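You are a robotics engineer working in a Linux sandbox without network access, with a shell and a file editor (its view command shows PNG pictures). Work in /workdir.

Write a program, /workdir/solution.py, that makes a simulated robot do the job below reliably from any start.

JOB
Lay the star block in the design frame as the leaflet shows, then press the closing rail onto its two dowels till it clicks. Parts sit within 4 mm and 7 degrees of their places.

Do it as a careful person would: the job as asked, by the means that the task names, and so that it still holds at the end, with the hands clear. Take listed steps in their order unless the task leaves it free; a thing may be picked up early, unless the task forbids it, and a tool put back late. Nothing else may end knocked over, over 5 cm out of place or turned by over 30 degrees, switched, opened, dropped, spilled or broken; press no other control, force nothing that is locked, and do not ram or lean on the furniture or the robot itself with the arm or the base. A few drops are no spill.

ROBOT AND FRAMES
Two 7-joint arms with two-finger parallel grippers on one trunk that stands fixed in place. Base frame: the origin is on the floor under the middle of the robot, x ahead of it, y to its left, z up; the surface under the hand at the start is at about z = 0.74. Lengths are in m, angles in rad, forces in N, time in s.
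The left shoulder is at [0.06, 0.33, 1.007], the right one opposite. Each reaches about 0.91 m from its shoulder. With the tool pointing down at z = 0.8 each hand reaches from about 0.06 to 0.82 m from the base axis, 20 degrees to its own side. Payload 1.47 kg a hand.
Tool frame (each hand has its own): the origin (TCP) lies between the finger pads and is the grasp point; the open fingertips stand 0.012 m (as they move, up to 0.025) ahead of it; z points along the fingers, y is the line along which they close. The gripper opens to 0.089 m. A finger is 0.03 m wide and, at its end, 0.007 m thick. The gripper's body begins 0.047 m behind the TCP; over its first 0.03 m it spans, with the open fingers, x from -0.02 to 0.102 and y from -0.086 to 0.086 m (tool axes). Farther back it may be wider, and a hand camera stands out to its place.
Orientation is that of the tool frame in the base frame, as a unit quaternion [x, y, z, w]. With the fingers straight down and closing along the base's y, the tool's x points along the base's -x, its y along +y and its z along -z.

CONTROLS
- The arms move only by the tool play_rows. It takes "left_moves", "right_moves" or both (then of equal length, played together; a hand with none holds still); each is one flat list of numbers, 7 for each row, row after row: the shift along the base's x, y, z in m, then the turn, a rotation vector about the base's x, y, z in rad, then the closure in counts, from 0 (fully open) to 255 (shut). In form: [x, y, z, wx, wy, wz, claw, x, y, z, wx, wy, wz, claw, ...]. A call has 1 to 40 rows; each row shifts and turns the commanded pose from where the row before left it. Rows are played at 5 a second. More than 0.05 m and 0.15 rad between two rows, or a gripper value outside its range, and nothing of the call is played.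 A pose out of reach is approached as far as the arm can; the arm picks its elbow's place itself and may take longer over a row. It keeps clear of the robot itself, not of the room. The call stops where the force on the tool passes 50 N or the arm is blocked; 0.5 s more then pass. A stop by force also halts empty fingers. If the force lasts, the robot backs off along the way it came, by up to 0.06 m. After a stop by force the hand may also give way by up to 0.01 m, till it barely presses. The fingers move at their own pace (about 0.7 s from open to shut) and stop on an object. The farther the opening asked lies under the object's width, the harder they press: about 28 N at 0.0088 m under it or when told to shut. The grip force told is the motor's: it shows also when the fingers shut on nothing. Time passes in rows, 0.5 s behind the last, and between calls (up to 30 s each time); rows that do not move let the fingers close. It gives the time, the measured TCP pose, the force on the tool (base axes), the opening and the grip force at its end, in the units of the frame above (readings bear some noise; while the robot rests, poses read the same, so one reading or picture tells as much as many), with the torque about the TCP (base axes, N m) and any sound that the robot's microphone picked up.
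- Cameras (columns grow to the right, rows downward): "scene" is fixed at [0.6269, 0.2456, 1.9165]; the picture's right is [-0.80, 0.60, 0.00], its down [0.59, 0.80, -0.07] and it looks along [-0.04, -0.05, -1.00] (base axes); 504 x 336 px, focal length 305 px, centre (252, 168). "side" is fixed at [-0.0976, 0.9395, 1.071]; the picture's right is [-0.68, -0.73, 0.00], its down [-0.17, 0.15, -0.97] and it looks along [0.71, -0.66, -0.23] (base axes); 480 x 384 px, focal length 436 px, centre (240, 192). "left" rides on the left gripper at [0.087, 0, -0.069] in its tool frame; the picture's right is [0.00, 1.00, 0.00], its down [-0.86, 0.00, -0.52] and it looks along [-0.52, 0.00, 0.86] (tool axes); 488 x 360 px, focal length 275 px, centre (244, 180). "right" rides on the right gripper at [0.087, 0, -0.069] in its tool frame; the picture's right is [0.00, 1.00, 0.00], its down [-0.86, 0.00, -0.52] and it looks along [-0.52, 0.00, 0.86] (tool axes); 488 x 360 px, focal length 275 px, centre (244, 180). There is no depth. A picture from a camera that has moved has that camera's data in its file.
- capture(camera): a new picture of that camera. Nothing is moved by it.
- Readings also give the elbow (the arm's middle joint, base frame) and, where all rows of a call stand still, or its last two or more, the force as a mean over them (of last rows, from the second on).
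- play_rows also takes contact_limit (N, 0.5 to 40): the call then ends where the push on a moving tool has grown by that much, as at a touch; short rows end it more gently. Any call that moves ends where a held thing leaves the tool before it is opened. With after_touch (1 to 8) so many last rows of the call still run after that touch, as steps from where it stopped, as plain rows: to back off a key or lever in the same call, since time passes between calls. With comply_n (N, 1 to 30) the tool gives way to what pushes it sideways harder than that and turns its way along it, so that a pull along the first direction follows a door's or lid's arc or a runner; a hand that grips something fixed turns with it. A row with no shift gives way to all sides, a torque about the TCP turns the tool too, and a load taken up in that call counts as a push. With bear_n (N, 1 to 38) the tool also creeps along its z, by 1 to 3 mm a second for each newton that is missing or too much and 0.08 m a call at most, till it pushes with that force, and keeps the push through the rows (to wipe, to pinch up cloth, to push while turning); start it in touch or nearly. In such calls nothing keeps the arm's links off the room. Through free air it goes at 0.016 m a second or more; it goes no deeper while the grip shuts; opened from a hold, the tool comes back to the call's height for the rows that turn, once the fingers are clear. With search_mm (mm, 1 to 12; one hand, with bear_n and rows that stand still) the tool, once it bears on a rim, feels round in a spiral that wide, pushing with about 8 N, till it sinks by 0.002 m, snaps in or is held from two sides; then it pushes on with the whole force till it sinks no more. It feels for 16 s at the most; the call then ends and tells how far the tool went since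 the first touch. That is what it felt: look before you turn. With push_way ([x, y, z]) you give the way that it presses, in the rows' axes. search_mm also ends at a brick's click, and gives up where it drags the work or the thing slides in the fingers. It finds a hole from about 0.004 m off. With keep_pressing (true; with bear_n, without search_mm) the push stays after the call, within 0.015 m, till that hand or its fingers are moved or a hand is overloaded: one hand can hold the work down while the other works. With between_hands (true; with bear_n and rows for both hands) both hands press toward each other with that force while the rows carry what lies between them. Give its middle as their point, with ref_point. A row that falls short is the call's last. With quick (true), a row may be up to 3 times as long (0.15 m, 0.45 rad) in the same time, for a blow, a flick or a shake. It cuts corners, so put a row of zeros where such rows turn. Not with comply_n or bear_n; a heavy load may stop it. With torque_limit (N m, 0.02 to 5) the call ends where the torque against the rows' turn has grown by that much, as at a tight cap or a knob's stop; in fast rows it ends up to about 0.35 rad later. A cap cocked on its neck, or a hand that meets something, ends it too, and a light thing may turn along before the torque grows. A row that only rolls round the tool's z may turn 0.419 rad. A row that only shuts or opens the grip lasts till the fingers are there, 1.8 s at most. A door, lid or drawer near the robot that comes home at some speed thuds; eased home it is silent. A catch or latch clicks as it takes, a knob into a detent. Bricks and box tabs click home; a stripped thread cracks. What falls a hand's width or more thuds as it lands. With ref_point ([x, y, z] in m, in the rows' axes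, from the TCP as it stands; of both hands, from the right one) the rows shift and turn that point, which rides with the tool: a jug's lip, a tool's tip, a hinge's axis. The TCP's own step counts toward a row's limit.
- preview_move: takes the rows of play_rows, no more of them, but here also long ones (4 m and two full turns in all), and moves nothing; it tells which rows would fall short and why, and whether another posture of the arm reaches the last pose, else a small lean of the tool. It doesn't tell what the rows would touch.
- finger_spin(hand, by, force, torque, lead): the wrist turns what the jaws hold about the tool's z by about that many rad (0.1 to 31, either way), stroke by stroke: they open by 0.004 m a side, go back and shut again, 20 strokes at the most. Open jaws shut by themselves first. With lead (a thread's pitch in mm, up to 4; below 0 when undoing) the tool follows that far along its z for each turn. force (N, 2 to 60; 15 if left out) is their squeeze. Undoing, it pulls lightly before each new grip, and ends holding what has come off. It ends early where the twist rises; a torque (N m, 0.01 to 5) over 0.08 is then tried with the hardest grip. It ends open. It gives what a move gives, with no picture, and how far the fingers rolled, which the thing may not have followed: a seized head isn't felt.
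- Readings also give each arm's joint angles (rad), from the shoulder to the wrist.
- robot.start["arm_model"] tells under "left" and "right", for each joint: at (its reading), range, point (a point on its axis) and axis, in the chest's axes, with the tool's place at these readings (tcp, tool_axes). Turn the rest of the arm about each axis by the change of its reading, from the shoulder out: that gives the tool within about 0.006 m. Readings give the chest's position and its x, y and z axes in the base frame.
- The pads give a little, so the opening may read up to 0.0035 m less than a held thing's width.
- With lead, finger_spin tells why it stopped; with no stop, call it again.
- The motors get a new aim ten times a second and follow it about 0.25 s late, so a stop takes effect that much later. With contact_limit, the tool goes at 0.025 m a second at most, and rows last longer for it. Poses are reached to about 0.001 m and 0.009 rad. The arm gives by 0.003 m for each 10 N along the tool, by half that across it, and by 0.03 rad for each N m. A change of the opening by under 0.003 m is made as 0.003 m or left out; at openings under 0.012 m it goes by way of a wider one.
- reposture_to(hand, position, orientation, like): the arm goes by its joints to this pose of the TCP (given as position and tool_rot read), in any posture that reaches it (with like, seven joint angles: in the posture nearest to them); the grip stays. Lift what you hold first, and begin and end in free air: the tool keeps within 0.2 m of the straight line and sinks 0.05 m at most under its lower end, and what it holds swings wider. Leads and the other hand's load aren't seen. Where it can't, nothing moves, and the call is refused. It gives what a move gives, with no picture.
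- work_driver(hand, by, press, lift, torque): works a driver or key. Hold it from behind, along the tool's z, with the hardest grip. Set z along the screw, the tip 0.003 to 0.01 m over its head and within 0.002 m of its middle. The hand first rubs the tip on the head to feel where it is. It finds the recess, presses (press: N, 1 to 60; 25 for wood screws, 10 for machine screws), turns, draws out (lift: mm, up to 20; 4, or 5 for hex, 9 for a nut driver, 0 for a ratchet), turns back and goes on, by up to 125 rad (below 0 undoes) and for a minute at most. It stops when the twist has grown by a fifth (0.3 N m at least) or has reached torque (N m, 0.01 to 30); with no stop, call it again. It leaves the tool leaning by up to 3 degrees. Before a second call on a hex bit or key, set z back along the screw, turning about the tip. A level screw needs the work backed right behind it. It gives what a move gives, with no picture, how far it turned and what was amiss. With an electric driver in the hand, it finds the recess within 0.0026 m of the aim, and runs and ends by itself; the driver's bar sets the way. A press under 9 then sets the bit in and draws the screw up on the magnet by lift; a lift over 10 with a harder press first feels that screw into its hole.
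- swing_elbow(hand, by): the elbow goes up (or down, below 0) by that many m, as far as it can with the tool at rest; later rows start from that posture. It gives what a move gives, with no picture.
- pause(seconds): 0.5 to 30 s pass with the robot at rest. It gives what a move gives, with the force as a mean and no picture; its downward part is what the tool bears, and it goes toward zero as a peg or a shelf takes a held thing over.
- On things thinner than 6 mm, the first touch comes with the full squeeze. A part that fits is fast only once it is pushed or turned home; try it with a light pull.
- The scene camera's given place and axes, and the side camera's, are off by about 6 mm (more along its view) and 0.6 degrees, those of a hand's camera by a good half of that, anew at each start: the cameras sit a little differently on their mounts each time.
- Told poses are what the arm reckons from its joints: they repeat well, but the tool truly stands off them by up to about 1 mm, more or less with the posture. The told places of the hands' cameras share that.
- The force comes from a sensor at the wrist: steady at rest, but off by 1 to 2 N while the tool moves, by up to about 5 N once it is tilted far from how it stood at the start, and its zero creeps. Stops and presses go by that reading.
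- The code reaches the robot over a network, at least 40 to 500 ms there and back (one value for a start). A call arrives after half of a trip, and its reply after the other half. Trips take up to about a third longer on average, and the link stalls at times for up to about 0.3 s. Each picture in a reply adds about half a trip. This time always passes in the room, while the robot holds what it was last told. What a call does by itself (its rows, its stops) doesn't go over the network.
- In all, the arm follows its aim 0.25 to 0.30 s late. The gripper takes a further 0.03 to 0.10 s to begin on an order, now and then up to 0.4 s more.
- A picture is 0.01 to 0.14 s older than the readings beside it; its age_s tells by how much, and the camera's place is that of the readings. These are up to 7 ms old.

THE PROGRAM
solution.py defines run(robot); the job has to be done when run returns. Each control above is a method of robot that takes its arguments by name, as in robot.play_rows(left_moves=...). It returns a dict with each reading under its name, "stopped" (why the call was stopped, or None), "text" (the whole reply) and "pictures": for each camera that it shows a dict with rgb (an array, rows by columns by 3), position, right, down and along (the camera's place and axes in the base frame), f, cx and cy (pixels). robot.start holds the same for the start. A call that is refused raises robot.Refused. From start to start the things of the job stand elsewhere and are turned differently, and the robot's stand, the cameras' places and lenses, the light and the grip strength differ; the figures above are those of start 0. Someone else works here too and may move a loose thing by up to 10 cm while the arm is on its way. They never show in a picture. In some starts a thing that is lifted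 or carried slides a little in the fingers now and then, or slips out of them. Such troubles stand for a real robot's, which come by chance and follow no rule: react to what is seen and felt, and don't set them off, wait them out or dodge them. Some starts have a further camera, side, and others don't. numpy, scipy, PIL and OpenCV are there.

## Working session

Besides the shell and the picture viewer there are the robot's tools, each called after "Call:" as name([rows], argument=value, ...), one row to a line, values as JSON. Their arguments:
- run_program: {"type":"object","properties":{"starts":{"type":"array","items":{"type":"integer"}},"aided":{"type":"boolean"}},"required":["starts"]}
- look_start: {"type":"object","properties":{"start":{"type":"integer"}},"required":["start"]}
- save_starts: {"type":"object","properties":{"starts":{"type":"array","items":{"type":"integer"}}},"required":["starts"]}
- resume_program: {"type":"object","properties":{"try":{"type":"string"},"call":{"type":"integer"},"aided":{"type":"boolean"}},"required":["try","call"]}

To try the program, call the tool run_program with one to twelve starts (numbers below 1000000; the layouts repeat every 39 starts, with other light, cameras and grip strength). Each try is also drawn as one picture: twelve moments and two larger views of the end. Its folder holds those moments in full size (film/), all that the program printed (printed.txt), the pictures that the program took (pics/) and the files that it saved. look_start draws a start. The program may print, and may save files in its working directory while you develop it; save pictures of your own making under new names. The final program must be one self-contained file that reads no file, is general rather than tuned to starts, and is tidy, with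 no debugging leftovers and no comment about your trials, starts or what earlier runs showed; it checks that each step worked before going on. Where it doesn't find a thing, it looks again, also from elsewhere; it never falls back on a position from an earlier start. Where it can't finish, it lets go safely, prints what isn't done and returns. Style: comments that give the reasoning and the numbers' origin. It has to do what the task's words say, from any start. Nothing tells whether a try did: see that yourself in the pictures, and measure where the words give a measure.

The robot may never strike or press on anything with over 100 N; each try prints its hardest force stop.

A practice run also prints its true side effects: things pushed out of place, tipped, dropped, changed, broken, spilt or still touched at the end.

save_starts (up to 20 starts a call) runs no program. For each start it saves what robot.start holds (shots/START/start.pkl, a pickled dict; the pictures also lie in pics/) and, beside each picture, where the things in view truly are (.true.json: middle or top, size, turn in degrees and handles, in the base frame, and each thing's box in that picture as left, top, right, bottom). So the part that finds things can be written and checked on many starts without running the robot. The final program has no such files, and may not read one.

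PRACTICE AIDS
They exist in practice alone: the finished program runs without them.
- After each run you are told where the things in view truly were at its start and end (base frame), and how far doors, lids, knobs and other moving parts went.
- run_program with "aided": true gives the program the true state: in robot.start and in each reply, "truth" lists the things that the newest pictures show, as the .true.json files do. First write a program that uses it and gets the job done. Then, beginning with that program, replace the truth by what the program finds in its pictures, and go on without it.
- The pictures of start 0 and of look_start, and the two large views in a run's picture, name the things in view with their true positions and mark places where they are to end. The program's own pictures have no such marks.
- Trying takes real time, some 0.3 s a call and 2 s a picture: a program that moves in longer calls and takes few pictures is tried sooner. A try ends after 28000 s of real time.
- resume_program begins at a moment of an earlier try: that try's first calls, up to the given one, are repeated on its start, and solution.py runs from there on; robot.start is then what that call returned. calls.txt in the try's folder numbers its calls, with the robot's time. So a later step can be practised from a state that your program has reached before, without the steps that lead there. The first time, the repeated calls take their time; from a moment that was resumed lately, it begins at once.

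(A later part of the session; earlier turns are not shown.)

View /workdir/v/a.png

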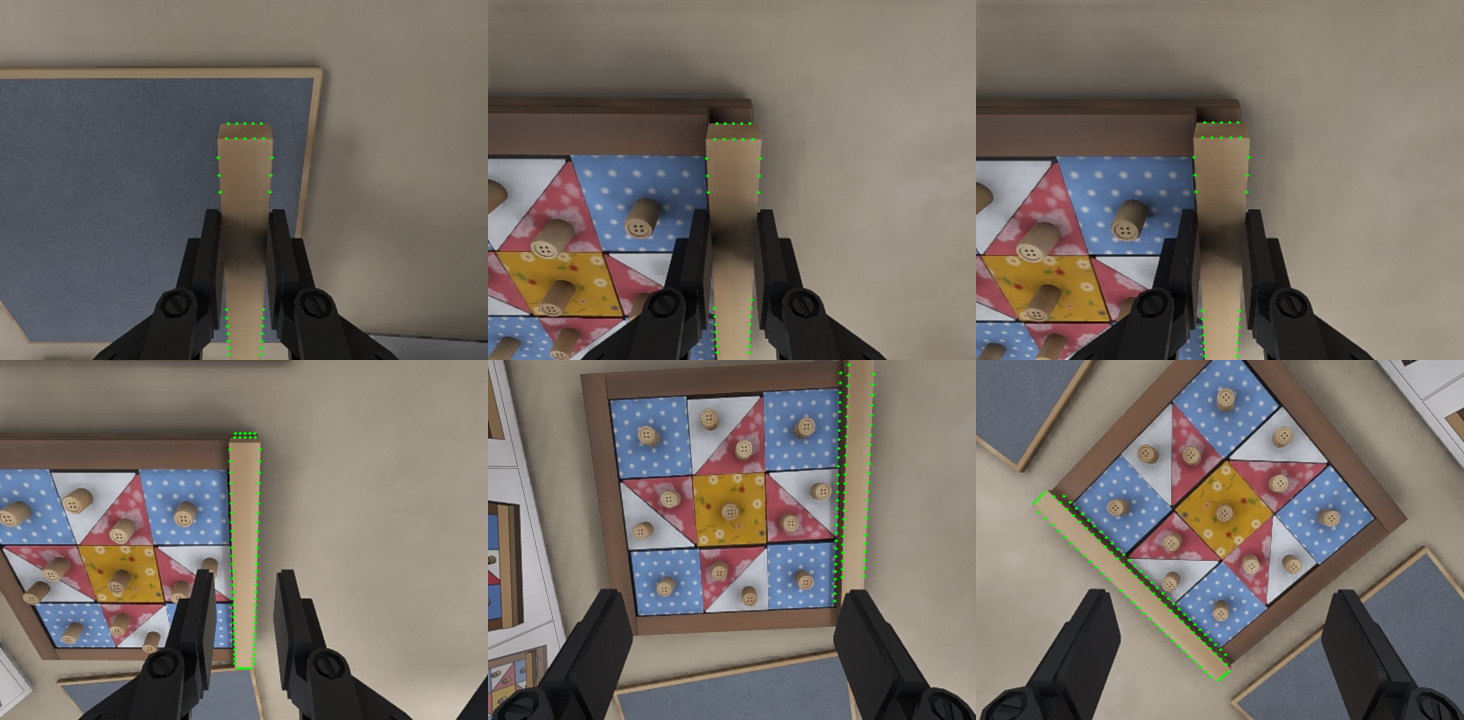

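```bash
cd /workdir && ls && wc -l src/* && cat build.sh && cat src/a_head.py src/b_shapes.py
```

```text
__pycache__
base.py
build.sh
cs.py
dv.py
e.py
g1.py
g2.py
kin.py
lf.py
m0.npy
mont.py
mounts.pkl
pics
rows.pkl
rs.py
runs
sb.sh
shots
solution.py
src
st.py
start0
t1.py
t2.py
t3.py
t4.py
t5.py
t6.py
t7.py
t8.py
t9.py
u1.py
u2.py
u3.py
u4.py
u5.py
u6.py
u7.py
u8.py
u9.py
v
vis0.py
   82 src/a_head.py
  179 src/b_shapes.py
  404 src/c_vision.py
  142 src/d_arm.py
  108 src/e_plan.py
  422 src/f_job.py
   60 src/z_debug.py
 1397 total
#!/bin/sh
cd /workdir
cat src/a_head.py src/b_shapes.py src/c_vision.py src/d_arm.py src/e_plan.py src/f_job.py > solution.py
[ "$1" = final ] || cat src/z_debug.py >> solution.py
python3 -m py_compile solution.py && wc -l solution.py
import itertools

import cv2
import numpy as np
from scipy.optimize import least_squares
from scipy.spatial.transform import Rotation

MM, DEG = 1e-3, np.pi / 180
UP = np.array([0.0, 0.0, 1.0])
TABLE_Z = 0.74


# ---------------------------------------------------------------- geometry

def wrap(angle):
    return (angle + np.pi) % (2 * np.pi) - np.pi


def unit(v):
    return v / np.linalg.norm(v)


def rot(vector):
    return cv2.Rodrigues(np.array(vector, float))[0]


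def rot_z(angle):
    return rot([0, 0, angle])


def rotvec(matrix):
    return Rotation.from_matrix(matrix).as_rotvec()


class Pose:
    """A rigid placing: pose(points) maps points, pose * other chains two."""

    def __init__(self, p=(0, 0, 0), R=None):
        self.p = np.array(p, float)
        self.R = np.eye(3) if R is None else R

    def __call__(self, points):
        return np.asarray(points) @ self.R.T + self.p

    def __mul__(self, other):
        return Pose(self(other.p), self.R @ other.R)

    def inv(self):
        return Pose(-self.R.T @ self.p, self.R.T)

    def shifted(self, by):
        return Pose(self.p + by, self.R)

    def raised(self, by):
        return self.shifted(by * UP)

    def backed(self, by):
        """A tool pose drawn back along its fingers."""
        return self.shifted(-by * self.R[:, 2])

    def near(self, other, shift, turn):
        return np.linalg.norm(self.p - other.p) < shift and np.linalg.norm(rotvec(self.R @ other.R.T)) < turn

    @property
    def yaw(self):
        """Heading of the x axis once the z axis is swung upright (or straight down)."""
        R, sign = self.R, np.sign(self.R[2, 2])
        return np.arctan2(R[1, 0] - sign * R[0, 1], R[0, 0] + sign * R[1, 1])

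    @property
    def tilt(self):
        return np.arccos(min(1.0, abs(self.R[2, 2])))


def flat(x, y, z, yaw):
    return Pose([x, y, z], rot_z(yaw))


# The hand camera in the tool frame, as given: its axes are right, down and along,
# and it looks 31 degrees back toward the fingers.
CAMERA_PITCH = np.arctan2(0.5157, 0.8568)
CAMERA = Pose([0.087, 0, -0.069], rot([0, -CAMERA_PITCH, 0]) @ rot_z(np.pi / 2))


# ---------------------------------------------------------------- the kit

def rect(x0, x1, y0, y1):
    return np.array([[x0, y0], [x1, y0], [x1, y1], [x0, y1]], float)


def disc(radius, x=0.0, y=0.0, sides=16):
    """A polygon whose sides touch the circle."""
    a = np.arange(sides) * 2 * np.pi / sides
    return [x, y] + radius / np.cos(np.pi / sides) * np.c_[np.cos(a), np.sin(a)]


def outward(polygon):
    """Unit normals of the sides of an anticlockwise polygon."""
    e = np.roll(polygon, -1, 0) - polygon
    return np.c_[e[:, 1], -e[:, 0]] / np.linalg.norm(e, axis=1)[:, None]


def beyond(polygon, points):
    """How far points lie outside a convex polygon's nearest side (below 0: inside)."""
    n = outward(polygon)
    return (points @ n.T - (n * polygon).sum(1)).max(-1)


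def at_height(points, z):
    return np.c_[points, np.full(len(points), z)]


class Prism:
    """A convex polygon drawn out from z0 to z1, kept as half spaces."""

    def __init__(self, polygon, z0, z1):
        self.polygon, self.z0, self.z1 = polygon, z0, z1
        n = outward(polygon)
        self.normals = np.r_[at_height(n, 0), [UP, -UP]]
        self.offsets = np.r_[(n * polygon).sum(1), z1, -z0]
        self.corners = np.r_[at_height(polygon, z0), at_height(polygon, z1)]

    def distance(self, points):
        return (points @ self.normals.T - self.offsets).max(-1)

    def hides(self, points, eye, margin):
        """Which sight lines from the points to the eye pass through the grown prism."""
        gap = points @ self.normals.T - self.offsets - margin
        rate = (eye - points) @ self.normals.T
        t = -gap / np.where(np.abs(rate) < 1e-12, 1e-12, rate)
        return np.where(rate < 0, t, 0).max(1).clip(0) < np.where(rate >= 0, t, 1).min(1).clip(None, 1)


class Shape:
    """Prisms, with sample points along the edges that a camera may see.

    The first prism is the body; its top face has the thing's colour. Each
    sample has a point, a direction, its side face's normal, and `rise`: the
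    height from it to that face's other edge (0 for a printed line).
    """

    def __init__(self, prisms, symmetry=1, spacing=3 * MM, lines=()):
        self.prisms, self.symmetry = prisms, symmetry
        self.outline, self.top = prisms[0].polygon, prisms[0].z1
        self.radius = np.linalg.norm(self.outline, axis=1).max()
        self.pivot = 0.75 * prisms[-1].z1 * UP   # where the fingers hold it
        rows = []
        for index, prism in enumerate(prisms):
            height = prism.z1 - prism.z0
            for a, b, n in zip(prism.polygon, np.roll(prism.polygon, -1, 0), outward(prism.polygon)):
                for z, rise in ((prism.z1, -height), (prism.z0, height)):
                    for xy in self.along(a, b, spacing):
                        probe = np.r_[xy + n * MM, z + np.sign(rise) * MM]
                        if all(other.distance(probe) > 0 for other in prisms):   # no joint
                            rows.append([*xy, z, *unit(b - a), 0, *n, 0, rise, index])
        for a, b in np.array(lines).reshape(-1, 2, 2):
            rows += [[*xy, self.top, *unit(b - a), 0, 0, 0, 0, 0, -1] for xy in self.along(a, b, spacing)]
        rows = np.array(rows)
        self.points, self.directions, self.normals = rows[:, 0:3], rows[:, 3:6], rows[:, 6:9]
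        self.rise, self.on_body = rows[:, 9], rows[:, 10] == 0
        grid = np.mgrid[-self.radius:self.radius:spacing, -self.radius:self.radius:spacing].reshape(2, -1).T
        self.face = at_height(grid[beyond(self.outline, grid) < -2.5 * MM], self.top)

    def hides(self, points, eye, margin):
        return np.any([prism.hides(points, eye, margin) for prism in self.prisms], 0)

    def distance(self, points):
        return np.min([prism.distance(points) for prism in self.prisms], 0)

    def turns(self, pose):
        """The poses in which the shape looks the same."""
        return [pose * flat(0, 0, 0, 2 * np.pi * k / self.symmetry) for k in range(self.symmetry)]

    def turned_like(self, pose, other):
        return min(self.turns(pose), key=lambda turn: abs(wrap(turn.yaw - other.yaw)))

    @staticmethod
    def along(a, b, spacing):
        """Points along a side that stay clear of its corners."""
        count = min(int(np.linalg.norm(b - a) / spacing) - 1, 30)
        shares = np.arange(1, count + 1) / (count + 1) if count > 0 else np.array([0.5])
        return a + shares[:, None] * (b - a)


# Sizes of the kit, measured from close pictures of it. A patch's origin is
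# under its knob, which stands at the square's middle or the triangle's incentre.
PATCH_THICK, KNOB_TOP, KNOB_RADIUS = 6 * MM, 22 * MM, 6.7 * MM
KNOB = Prism(disc(KNOB_RADIUS), PATCH_THICK, KNOB_TOP)
# The knob's top is a button: four dark holes in a ring of plain wood.
BUTTON_HOLES, BUTTON_RING = rect(-1.4 * MM, 1.4 * MM, -1.4 * MM, 1.4 * MM), disc(3.5 * MM, sides=8)
HALF, LEG = 31.1 * MM, 61.3 * MM
INRADIUS = LEG * (1 - 0.5 ** 0.5)
SQUARE = Shape([Prism(rect(-HALF, HALF, -HALF, HALF), 0, PATCH_THICK), KNOB], 4)
TRIANGLE = Shape([Prism(np.array([[0, 0], [LEG, 0], [0, LEG]]) - INRADIUS, 0, PATCH_THICK), KNOB])
RAIL_HALF, RAIL_WIDTH, RAIL_HEIGHT = 115.8 * MM, 19.7 * MM, 15.8 * MM
RAIL = Shape([Prism(rect(-RAIL_HALF, RAIL_HALF, -RAIL_WIDTH / 2, RAIL_WIDTH / 2), 0, RAIL_HEIGHT)], 2)

# The frame's origin is the middle of its floor; x points away from the open side.
CELL, INNER, OUTER = 63.6 * MM, 96.1 * MM, 115.8 * MM
FLOOR_HEIGHT, WALL_HEIGHT = 19 * MM, 8 * MM
DOWEL_X, DOWEL_Y, DOWEL_RADIUS, DOWEL_HEIGHT = -105.7 * MM, 85 * MM, 4 * MM, 12 * MM
FLOOR_Z = TABLE_Z + FLOOR_HEIGHT
DOWEL_TOPS = np.array([[DOWEL_X, y, DOWEL_HEIGHT] for y in (DOWEL_Y, -DOWEL_Y)])
WALLS = [rect(INNER, OUTER, -OUTER, OUTER), rect(-95.7 * MM, INNER, INNER, OUTER),
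         rect(-95.7 * MM, INNER, -OUTER, -INNER)]
FRAME = Shape(
    [Prism(rect(-95.7 * MM, INNER, -INNER, INNER), -0.5 * MM, 0),
     Prism(rect(-OUTER, OUTER, -OUTER, OUTER), -FLOOR_HEIGHT, -0.2 * MM)]
    + [Prism(wall, 0, WALL_HEIGHT) for wall in WALLS]
    + [Prism(disc(DOWEL_RADIUS, DOWEL_X, y, 12), 0, DOWEL_HEIGHT) for y in (DOWEL_Y, -DOWEL_Y)],
    spacing=5 * MM,
    lines=[np.array([[-INNER, s], [INNER, s]])[:, ::k] for s in (CELL / 2, -CELL / 2) for k in (1, -1)])

# The leaflet leans back on a wedge. Its origin is the middle of its foot, with x into it;
# the wedge is a prism along y, so LEAFLET_AXES stands it on the table.
LEAFLET_HALF, LEAFLET_DEPTH, LEAFLET_HEIGHT = 0.21, 0.193, 0.265
LEAFLET_SLOPE = np.arctan2(LEAFLET_HEIGHT, LEAFLET_DEPTH)
LEAFLET = Shape([Prism(np.array([[0, 0], [LEAFLET_DEPTH, 0], [LEAFLET_DEPTH, LEAFLET_HEIGHT]]),
                       -LEAFLET_HALF, LEAFLET_HALF)], spacing=0.05)
LEAFLET_AXES = Pose(R=rot([np.pi / 2, 0, 0]))

SHAPES = {"blue": SQUARE, "yellow": SQUARE, "red": TRIANGLE, "white": TRIANGLE,
          "rail": RAIL, "frame": FRAME}


def star_block():
    """The leaflet's steps in their order, as (kind, pose in the frame): far row, middle row, near row.

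    Cells count from -1 to 1, away from the open side and to the left. A split cell is
    given by the corner that holds its red triangle's right angle; the white one is opposite.
    """
    red_corners = {(1, 0): (-1, -1), (0, 1): (1, -1), (0, -1): (-1, 1), (-1, 0): (1, 1)}
    slots = []
    for row in (1, 0, -1):
        for column in (1, -1, 0):   # the middle one last: it then has the whole row's slack
            # About 1 mm toward the walls leaves room for what comes later, the rail too.
            x, y = row * CELL + (0.8 - 0.3 * row) * MM, column * (CELL + 0.4 * MM)
            if (row, column) not in red_corners:
                slots.append(("blue" if row else "yellow", flat(x, y, 0, 0)))
                continue
            red = np.array(red_corners[row, column])
            for kind, corner in sorted((("red", red), ("white", -red)), key=lambda half: -half[1][0]):
                knob = [x, y] + corner * (HALF - INRADIUS)
                slots.append((kind, flat(*knob, 0, np.arctan2(-corner[1], -corner[0]) - np.pi / 4)))
    return slots


SLOTS = star_block()
RAIL_PLACE = flat(DOWEL_X, 0, 0, np.pi / 2)


def gaps(polygon, other, shifts):
    """The gap between two convex polygons, for each shift of the first (below 0: overlap)."""
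    def widest(a, b, by):
        n = outward(a)
        return ((b @ n.T).min(0) - (n * a).sum(1) + by @ n.T).max(1)
    return np.maximum(widest(other, polygon, shifts), widest(polygon, other, -shifts))


def footprint(shape, pose):
    return pose(at_height(shape.outline, 0))[:, :2]
```

```bash
cd /workdir && cat src/c_vision.py
```

```text
# ---------------------------------------------------------------- pictures

def ramp(x, zero, one):
    return np.clip((x - zero) / (one - zero), 0, 1)


def band(x, low, high, soft):
    return ramp(x, low - soft, low + soft) * ramp(x, high + soft, high - soft)


# Likeness (0 to 1) of a pixel to each material, from its warmth (log R/B),
# greenness (log G over the mean of R and B) and log brightness, all taken
# relative to the table top, which cancels the camera's cast and exposure.
# The limits lie midway between materials; white is nearest to the grey felt.
COLOURS = {
    "blue": lambda w, g, b: ramp(w, -0.39, -0.52),
    "yellow": lambda w, g, b: ramp(w, 0.40, 0.65) * ramp(g, 0.04, 0.14),
    "red": lambda w, g, b: ramp(g, -0.085, -0.15),
    "white": lambda w, g, b: (ramp(w + 0.1 * b, -0.35, -0.30) * ramp(w, -0.07, -0.15)
                              * band(g, -0.08, 0.0, 0.02) * ramp(b, -1.0, -0.8)),
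    "rail": lambda w, g, b: band(w, 0.075, 0.55, 0.04) * band(g, -0.03, 0.12, 0.015),
    "frame": lambda w, g, b: ramp(w, 0.0, 0.08) * band(g, -0.12, -0.025, 0.015) * ramp(b, -0.2, -0.35),
    "table": lambda w, g, b: band(w, -0.08, 0.07, 0.02) * band(g, -0.035, 0.035, 0.01) * ramp(b, -0.6, -0.4),
}
WOOD = "rail"   # the knobs and dowels are of the rail's wood


def fingertip(opening):
    """The tips ride on 55 mm links: 25 mm ahead of the TCP at 18 mm opening, 12 mm at full."""
    return np.sqrt(0.055 ** 2 - (opening / 2 - 0.009) ** 2) - 0.030


def finger_prisms(opening):
    """Each finger's end, its thicker root and its linkage, in the tool frame."""
    prisms = []
    for side in (1, -1):
        for back, thick, half in ((0, 7 * MM, 15 * MM), (19 * MM, 12 * MM, 16 * MM), (48 * MM, 26 * MM, 19 * MM)):
            y0, y1 = sorted((side * opening / 2, side * (opening / 2 + thick)))
            prisms.append(Prism(rect(-half, half, y0, y1), -0.07, fingertip(opening) - back))
    return prisms


class View:
    """One picture of a hand camera, with the camera's and the tool's pose."""

    def __init__(self, picture, tool, mount, opening, table_colour):
        self.rgb = picture["rgb"].astype(np.float32)
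        self.f = picture["f"]
        self.centre = np.array([picture["cx"], picture["cy"]]) - 0.5   # in array indices
        u, _, vt = np.linalg.svd(np.array([picture[k] for k in ("right", "down", "along")]).T)
        self.told = Pose(picture["position"], u @ vt)
        self.tool, self.camera = tool, self.told * mount
        self.clear = np.ones(self.rgb.shape[:2], np.float32)   # 0 on the fingers
        for prism in finger_prisms(opening):
            hull = cv2.convexHull(self.project(self.tool(prism.corners)).round().astype(np.int32))
            cv2.fillConvexPoly(self.clear, hull, 0)
        self.clear = cv2.erode(self.clear, np.ones((9, 9)))
        log = np.log(cv2.GaussianBlur(self.rgb, (0, 0), 0.8) + 4)
        tone = np.dstack([log[..., 0] - log[..., 2], log[..., 1] - log[..., ::2].mean(2), log.mean(2)])
        self.table_colour = self.find_table_colour(tone, table_colour)
        self.tone = tone - self.table_colour
        self.maps = {}

    def find_table_colour(self, tone, known):
        """At first the commonest colour of the picture's brighter half; later only what is close to that."""
        pixels = tone[::3, ::3][self.clear[::3, ::3] > 0]
        if known is None:
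            pixels = pixels[pixels[:, 2] > np.median(pixels[:, 2])]
            known = max(pixels[::40], key=lambda p: (np.abs(pixels[:, :2] - p[:2]) < [0.03, 0.015]).all(1).sum())
        for _ in range(2):
            like = pixels[(np.abs(pixels - known) < [0.05, 0.025, 0.6]).all(1)]
            if len(like) > 600:
                known = np.r_[np.median(like[:, :2], 0), np.percentile(like[:, 2], 60)]
        return known

    def project(self, points):
        q = (points - self.camera.p) @ self.camera.R
        return self.centre + self.f * q[..., :2] / np.maximum(q[..., 2:], 1e-3)

    def pixels_per_metre(self, point):
        return self.f / np.linalg.norm(point - self.camera.p)

    @staticmethod
    def sample(image, uv):
        """An image's values at pixels; 0 outside it."""
        values = cv2.remap(image, uv.reshape(len(uv), -1, 2).astype(np.float32), None, cv2.INTER_LINEAR)
        return values.reshape(uv.shape[:-1] + image.shape[2:])

    def colour(self, kind, uv):
        """From +1 (of that colour) to -1 (not); 0 on the fingers and outside the picture."""
        if kind not in self.maps:
            likeness = COLOURS[kind](*self.tone.transpose(2, 0, 1))
            self.maps[kind] = ((2 * likeness - 1) * self.clear).astype(np.float32)
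        return self.sample(self.maps[kind], uv)

    def sees(self, points, others=()):
        """Which points are in the picture and not behind the fingers or the (shape, pose) others."""
        uv = self.project(points)
        seen = ((uv > 3) & (uv < np.array(self.rgb.shape[1::-1]) - 4)).all(1)
        seen[seen] = self.clear[tuple(uv[seen].round().astype(int).T[::-1])] > 0
        for shape, pose in others:
            back = pose.inv()
            seen[seen] = ~shape.hides(back(points[seen]), back(self.camera.p), 0.6 * MM)
        return seen

    def likeness(self, kind, points, others=()):
        """The mean likeness (0 to 1) to a colour of those points that show."""
        points = points[self.sees(points, others)]
        return 0.5 + self.colour(kind, self.project(points)).mean() / 2 if len(points) else 0.0


# ---------------------------------------------------------------- fitting shapes to edges

class Edges:
    """The samples of a shape that show in a view, and searches across them.

    For a search by colour these are the samples on the outline, otherwise all.
    A side face under 2.5 px wide blurs its two edges into one, which counts less.
    """

    def __init__(self, view, shape, pose, others, outline):
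        eye = pose.inv()(view.camera.p)
        sight = eye - shape.points
        side = (sight * shape.normals).sum(1) / (sight ** 2).sum(1) * np.abs(shape.rise) * view.f
        if outline:
            chosen = np.where(side > 0, shape.rise > 0, shape.rise < 0)
        else:
            chosen = (shape.rise <= 0) | (side > 2.5)
        thin = (side > 0.6) & (side <= 2.5) & (not outline)
        chosen &= view.sees(pose(shape.points), others)
        chosen[chosen] = ~shape.hides(shape.points[chosen], eye, -0.3 * MM)
        self.view, self.weights = view, np.where(thin, 0.15, 1.0)[chosen]
        self.points = (shape.points + np.outer(thin * shape.rise / 2, UP))[chosen]
        self.on_body, self.on_top, self.line = shape.on_body[chosen], shape.rise[chosen] < 0, shape.rise[chosen] == 0
        self.uv = view.project(pose(self.points))
        self.along = view.project(pose(self.points + 1.2 * MM * shape.directions[chosen])) - self.uv
        # An anticlockwise outline runs clockwise in the picture, so this points outward.
        self.across = self.along[:, ::-1] * [-1, 1] / (np.linalg.norm(self.along, axis=1)[:, None] + 1e-9)

    def strips(self, half):
        """Offsets of up to half px across each sample, and the pixels of a strip along them."""
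        steps = np.arange(-int(2 * half), int(2 * half) + 1) / 2
        return steps, (self.uv[:, None, None] + self.across[:, None, None] * steps[:, None, None]
                       + self.along[:, None, None] * np.linspace(-1, 1, 5)[:, None])

    def colour_ends(self, kind, reach):
        """Offsets that leave the most of the colour inside; prints on the cloth don't upset this."""
        steps, grid = self.strips(reach)
        own, wood = self.view.colour(kind, grid).mean(2), self.view.colour(WOOD, grid).mean(2)
        profile = np.where(self.on_body[:, None], np.maximum(own, 0.35 * wood - 0.65), wood)
        inside = np.cumsum(profile, 1) - 0.1 * np.abs(steps)
        return steps[inside.argmax(1)] + 0.25, np.ones(len(inside), bool)

    def contrast_peaks(self, reach):
        """Offsets of the nearest strong step, or dark line, and whether there is one."""
        steps, grid = self.strips(reach + 3)
        profile = self.view.sample(self.view.rgb, grid).mean(2)
        score = np.pad(np.linalg.norm(profile[:, 4:] - profile[:, :-4], axis=2), ((0, 0), (2, 2)))
        # A top face ends where its own colour is left, not at a neighbour's edge across a dark gap.
        unlike = np.linalg.norm(profile[self.on_top] - profile[self.on_top, :4].mean(1, keepdims=True), axis=2)
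        score[self.on_top, 2:-2] = unlike[:, 4:] - unlike[:, :-4]
        light = profile[self.line].sum(2)
        score[self.line] = np.pad(np.minimum(light[:, 6:], light[:, :-6]) - light[:, 3:-3], ((0, 0), (3, 3)))
        peak = (score >= np.roll(score, 1, 1)) & (score > np.roll(score, -1, 1)) & (np.abs(steps) <= reach)
        best = (score * peak * np.exp(-0.5 * (steps / reach) ** 2)).argmax(1).clip(1, len(steps) - 2)
        k = np.arange(len(best))
        a, b, c = score[k, best - 1], score[k, best], score[k, best + 1]
        # The parabola through three scores places the peak; 9 grey levels stand above the grain.
        return steps[best] + 0.25 * (a - c) / np.minimum(a - 2 * b + c, -1e-6), peak[k, best] & (b > 9)

    def add_button(self, pose, offsets, found):
        """The button's middle, where it shows within 4 mm, counts as two strong samples. It settles the tilt."""
        places = np.mgrid[-4:4.1:0.2, -4:4.1:0.2].reshape(2, -1).T * MM
        holes, wood = (self.view.sample(self.view.tone, self.view.project(
            pose(at_height(places, KNOB_TOP)[:, None] + at_height(marks, 0))))[..., 2]
            for marks in (BUTTON_HOLES, BUTTON_RING))
        darker = wood.min(1) - holes.mean(1)
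        middle, seen = pose(KNOB_TOP * UP), pose(np.r_[places[darker.argmax()], KNOB_TOP])
        self.points, self.across = np.r_[self.points, [KNOB_TOP * UP] * 2], np.r_[self.across, np.eye(2)]
        self.uv, self.weights = np.r_[self.uv, [self.view.project(middle)] * 2], np.r_[self.weights, 10, 10]
        return np.r_[offsets, self.view.project(seen) - self.uv[-1]], np.r_[found, [darker.max() > 0.12] * 2]

    def errors(self, points, offsets):
        """Distances (px) of points from the edges at these offsets, and their gradients by the points."""
        view = self.view
        q = (points - view.camera.p) @ view.camera.R
        slope = np.c_[self.across, -(self.across * q[:, :2]).sum(1) / q[:, 2]] * view.f / q[:, 2:]
        return ((view.project(points) - self.uv) * self.across).sum(1) - offsets, slope @ view.camera.R.T


class Fit:
    """A thing's pose in a picture, and how well the picture bears it out (each 0 to 1).

    share: how much of its top face shows; colour: of that face; support: edges that
    agree; outline: where its colour ends as it should; mark: its knob, or the rail's end.
    """

    def __init__(self, view, kind, pose, others):
        shape = SHAPES[kind]
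        self.view, self.kind, self.pose = view, kind, pose
        edges, rim = (Edges(view, shape, pose, others, outline) for outline in (False, True))
        self.points = edges.points
        self.share = view.sees(pose(shape.face), others).mean()
        self.colour = view.likeness(kind, pose(shape.face), [(shape, pose.shifted(-MM * pose.R[:, 2])), *others])
        self.support = self.outline = self.mark = 0.0
        if len(edges.points) >= 8:
            offsets, found = edges.contrast_peaks(2.0)
            self.support = np.average(found * np.exp(-0.5 * (offsets / 0.8) ** 2), weights=edges.weights)
        if shape is not FRAME and rim.on_body.sum() >= 8:
            agree = np.abs(rim.colour_ends(kind, 7.0)[0]) < 1.8 + 0.6 * MM * view.pixels_per_metre(pose.p)
            self.outline = agree.mean()
            ends = np.abs(rim.points[:, 0]) > RAIL_HALF - MM
            self.mark = (agree[ends].sum() / max(ends.sum(), 4) if shape is RAIL else
                         view.likeness(WOOD, pose(at_height(disc(3 * MM), KNOB_TOP)), others))
        self.score = self.support + self.outline


def fit(view, kind, guess, spread, others=(), reach=8 * MM, axes=np.eye(3)):
    """Moves a shape from a guess, up to about reach off, until its edges lie on the picture's.

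    spread says how far it may well lie from the guess: three shifts (mm) and
    three turns (degrees) along the axes. Colour draws it near, contrast places it.
    """
    shape, pose = SHAPES[kind], guess
    stiffness = np.kron(np.eye(2), axes.T) / (np.array(spread) * np.repeat([MM, DEG], 3))[:, None]
    stiffness = stiffness.T @ stiffness
    stages = [(reach * share, kind != "frame") for share in (1, 1, 0.8, 0.6, 0.4)]
    for stage_reach, by_colour in stages + [(MM, False), (0.0, False)]:
        edges = Edges(view, shape, pose, others, by_colour)
        if len(edges.points) < 8:
            break
        pixels = max(3.0 if by_colour else 2.0, stage_reach * view.pixels_per_metre(pose.p))
        offsets, found = edges.colour_ends(kind, pixels) if by_colour else edges.contrast_peaks(pixels)
        if KNOB in shape.prisms:
            offsets, found = edges.add_button(pose, offsets, found)
        scale = 0.3 * pixels   # errors beyond this count less and less
        for _ in range(3):
            points, pivot = pose(edges.points), pose(shape.pivot)
            errors, slope = edges.errors(points, offsets)
            weights = found * edges.weights / (1 + (errors / scale) ** 2) / (1.5 * scale) ** 2
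            J = np.c_[slope, np.cross(points - pivot, slope)]
            off = np.r_[pivot - guess(shape.pivot), rotvec(pose.R @ guess.R.T)]
            step = -np.linalg.solve(J.T @ (J * weights[:, None]) + stiffness, J.T @ (weights * errors) + stiffness @ off)
            R = rot(step[3:]) @ pose.R
            pose = Pose(pivot + step[:3] - R @ shape.pivot, R)
    return Fit(view, kind, pose, others)


def best_fit(view, kind, guesses, *details, **options):
    """Tries guesses in turn until the picture bears one out well."""
    fits = []
    for guess in guesses:
        fits.append(fit(view, kind, guess, *details, **options))
        if fits[-1].support > 0.8 and (kind == "frame" or fits[-1].outline > 0.8):
            break
    return max(fits, key=lambda f: f.score)


def ring(radius):
    """No offset, then six level offsets all round."""
    return np.r_[np.zeros((1, 3)), at_height(disc(radius, sides=6), 0)]


def fit_frame(view, guess, others=(), spread=(4, 4, 4, 0.4, 0.4, 2)):
    return best_fit(view, "frame", [guess.shifted(d) for d in ring(5 * MM)], spread, others, 3 * MM)


def fit_loose(view, kind, guess, others=()):
    """A loose thing lies flat, or leans on a board's edge; then one corner of a triangle is like another."""
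    guesses = [guess] + [Pose(guess.p, rot(turn) @ guess.R) for turn in ring(15 * DEG)[1:]]
    if SHAPES[kind] is TRIANGLE:
        guesses += [guess * flat(0, 0, 0, turn) for turn in (135 * DEG, -135 * DEG)]
    return best_fit(view, kind, guesses, (30, 30, 4, 10, 10, 30), others)


def fit_held(view, kind, guess):
    """The flat pads fix a held thing across them, but it may slide and turn between them."""
    across, upright = view.tool.R[:, 1], guess.R[:, 2]
    axes = np.c_[unit(np.cross(across, upright)), across, upright]
    pivot = SHAPES[kind].pivot
    turns = [rot(axes @ turn * 18 * DEG) @ guess.R for turn in ([0, 0, 0], [0, 0, 1], [0, 0, -1], [0, 1, 0], [0, -1, 0])]
    guesses = [Pose(guess(pivot) - R @ pivot, R) for R in turns]
    spread = (5, 0.5, 1.5, 0.5, 3, 0.5) if kind == "rail" else (3, 0.5, 2, 1, 6, 8)
    return best_fit(view, kind, guesses[:1] if kind == "rail" else guesses, spread, reach=6 * MM, axes=axes)


def camera_mount(fits):
    """The camera's true pose on its told one: that under which all views agree on the frame.

    Gives it with the frame's pose and the worst disagreement that is left.
    """
    def errors(x):
        mount, frame, gaps = Pose(x[:3], rot(x[3:6])), flat(*x[6:]), []
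        for f in fits:
            points = f.points[np.linspace(0, len(f.points) - 1, 20).astype(int)]
            seen = f.view.told * mount * f.view.camera.inv() * f.pose
            gaps += list((seen(points) - frame(points)).ravel() / (3 * MM))
        # The mount is off by about 4 mm and 0.4 degrees, and the table's height is given.
        return np.r_[gaps, x[:3] / (4 * MM), x[3:6] / (0.4 * DEG), (x[8] - FLOOR_Z) / (1.5 * MM)]

    first = fits[0].pose
    result = least_squares(errors, np.r_[np.zeros(6), first.p, first.yaw], x_scale=MM)
    return Pose(result.x[:3], rot(result.x[3:6])), flat(*result.x[6:]), 3 * MM * np.abs(result.fun[:-7]).max()


# ---------------------------------------------------------------- searching the table

PIXEL = 2 * MM   # of the top-down maps


def square_grid(half):
    steps = np.arange(-int(half / PIXEL), int(half / PIXEL) + 1) * PIXEL
    return np.dstack(np.meshgrid(steps, steps, indexing="ij"))


def matches(view, kind, middle, half, template, radius, yaws):
    """Lays a colour's map on the level plane through middle and gives the best places in it.

    template(points) gives where the colour is and where it is not, about a place.
    """
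    xy = square_grid(half) + middle[:2]
    image = view.colour(kind, view.project(at_height(xy.reshape(-1, 2), middle[2])).reshape(xy.shape)) / 2
    if image.clip(0).sum() < 25:
        return []
    scores = []
    for yaw in yaws:
        inside, around = template(square_grid(radius) @ rot_z(yaw)[:2, :2])
        kernel = (inside / inside.sum() - around / around.sum()).astype(np.float32)
        scores.append(cv2.filter2D(image, -1, kernel))
    best, which = np.max(scores, 0), np.argmax(scores, 0)
    peaks = np.argwhere((best > 0.3) & (best == cv2.dilate(best, np.ones((21, 21)))))
    peaks = sorted(map(tuple, peaks), key=lambda ij: -best[ij])
    return [flat(*xy[ij], middle[2], yaws[which[ij]]) for ij in peaks]


def plausible(found):
    """Outline, colour and, on a patch, the wooden knob must all be there: the quilt has none."""
    lies = found.pose.tilt < 50 * DEG and -0.01 < found.pose.p[2] - TABLE_Z < 0.045
    pure = found.colour > (0.9 if found.kind == "rail" else 0.75)   # a board's rim is of the same wood
    return lies and pure and found.share > 0.55 and found.score > 1.4 and found.mark > 0.35


def find_things(view, kind, middle, half, frame, others=()):
    """All things of a kind that lie within half (m) of middle in this view, the clearest first."""
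    shape = SHAPES[kind]

    def template(points):
        out = beyond(shape.outline, points)
        return ramp(out, 0, -2 * MM), band(out, 3 * MM, 9 * MM, MM)

    def resting(top):
        """The pose under a top face; over the frame, the same sight line ends higher."""
        sight = top.p - view.camera.p
        higher = top.shifted(sight / sight[2] * FLOOR_HEIGHT)
        return (higher if np.abs(frame.inv()(higher.p)[:2]).max() < OUTER else top).raised(-shape.top)

    level = np.r_[middle[:2], TABLE_Z + 4 * MM + shape.top]   # between the table and the 8 mm boards
    yaws = np.arange(0, 360 / shape.symmetry, 3 if shape is RAIL else 10) * DEG
    places = [place for place in map(resting, matches(view, kind, level, half, template, shape.radius + 0.012, yaws))
              if view.likeness(kind, place(shape.face)) > 0.55 and view.sees(place(shape.face), others).mean() > 0.5]
    fits = [fit_loose(view, kind, place, others) for place in places[:8]]
    things = []
    for found in sorted(filter(plausible, fits), key=lambda f: -f.score - f.colour):
        if all(np.linalg.norm(found.pose.p - t.pose.p) > 0.6 * shape.radius for t in things):
            things.append(found)
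    return things


def find_frame(view, middle, half, others=()):
    """The frame is a brown ring; the side with the two pale dowels is the open one."""
    def template(points):
        out = np.abs(points).max(-1)
        return band(out, INNER, OUTER, MM), band(out, 0.08, 0.09, MM) + band(out, 0.124, 0.134, MM)

    top = np.r_[middle[:2], FLOOR_Z + WALL_HEIGHT / 2]
    for place in matches(view, "frame", top, half, template, 0.19, np.arange(0, 90, 2) * DEG)[:1]:
        turns = [flat(*place.p[:2], FLOOR_Z, place.yaw + k * np.pi / 2) for k in range(4)]
        fits = [fit_frame(view, guess, others) for guess in turns]
        return max(fits, key=lambda f: f.support + 0.1 * view.likeness(WOOD, f.pose(DOWEL_TOPS)))
    return None


def find_leaflet(views, frame):
    """The leaflet's footprint behind the frame: white paper rises from its foot, and
    at its sides some view shows bare table just outside it, but none just inside."""
    def foot(inset):
        return at_height(np.c_[np.full(20, inset), np.linspace(-0.19, 0.19, 20)], 0)

    def sides(inset):
        return np.array([[x, s * (LEAFLET_HALF - inset), 0] for x in np.linspace(0.01, 0.12, 12) for s in (1, -1)])

    def shown(kind, points):
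        return np.array([view.colour(kind, view.project(places[:, None] + points)) for view in views])

    step = 7 * MM
    places, best = frame(at_height(np.mgrid[0.08:0.36:step, -0.15:0.15:step].reshape(2, -1).T, -FLOOR_HEIGHT)), []
    for yaw in frame.yaw + np.arange(-24, 25, 3) * DEG:
        turn = rot_z(yaw).T
        score = sum(sign * (shown("white", foot(sign * step) @ turn).sum((0, 2))
                            - shown("table", sides(sign * step) @ turn).max(0).sum(1)) for sign in (1, -1))
        best.append((score.max(), flat(*places[score.argmax()], yaw)))
    return max(best, key=lambda pair: pair[0])[1]
```

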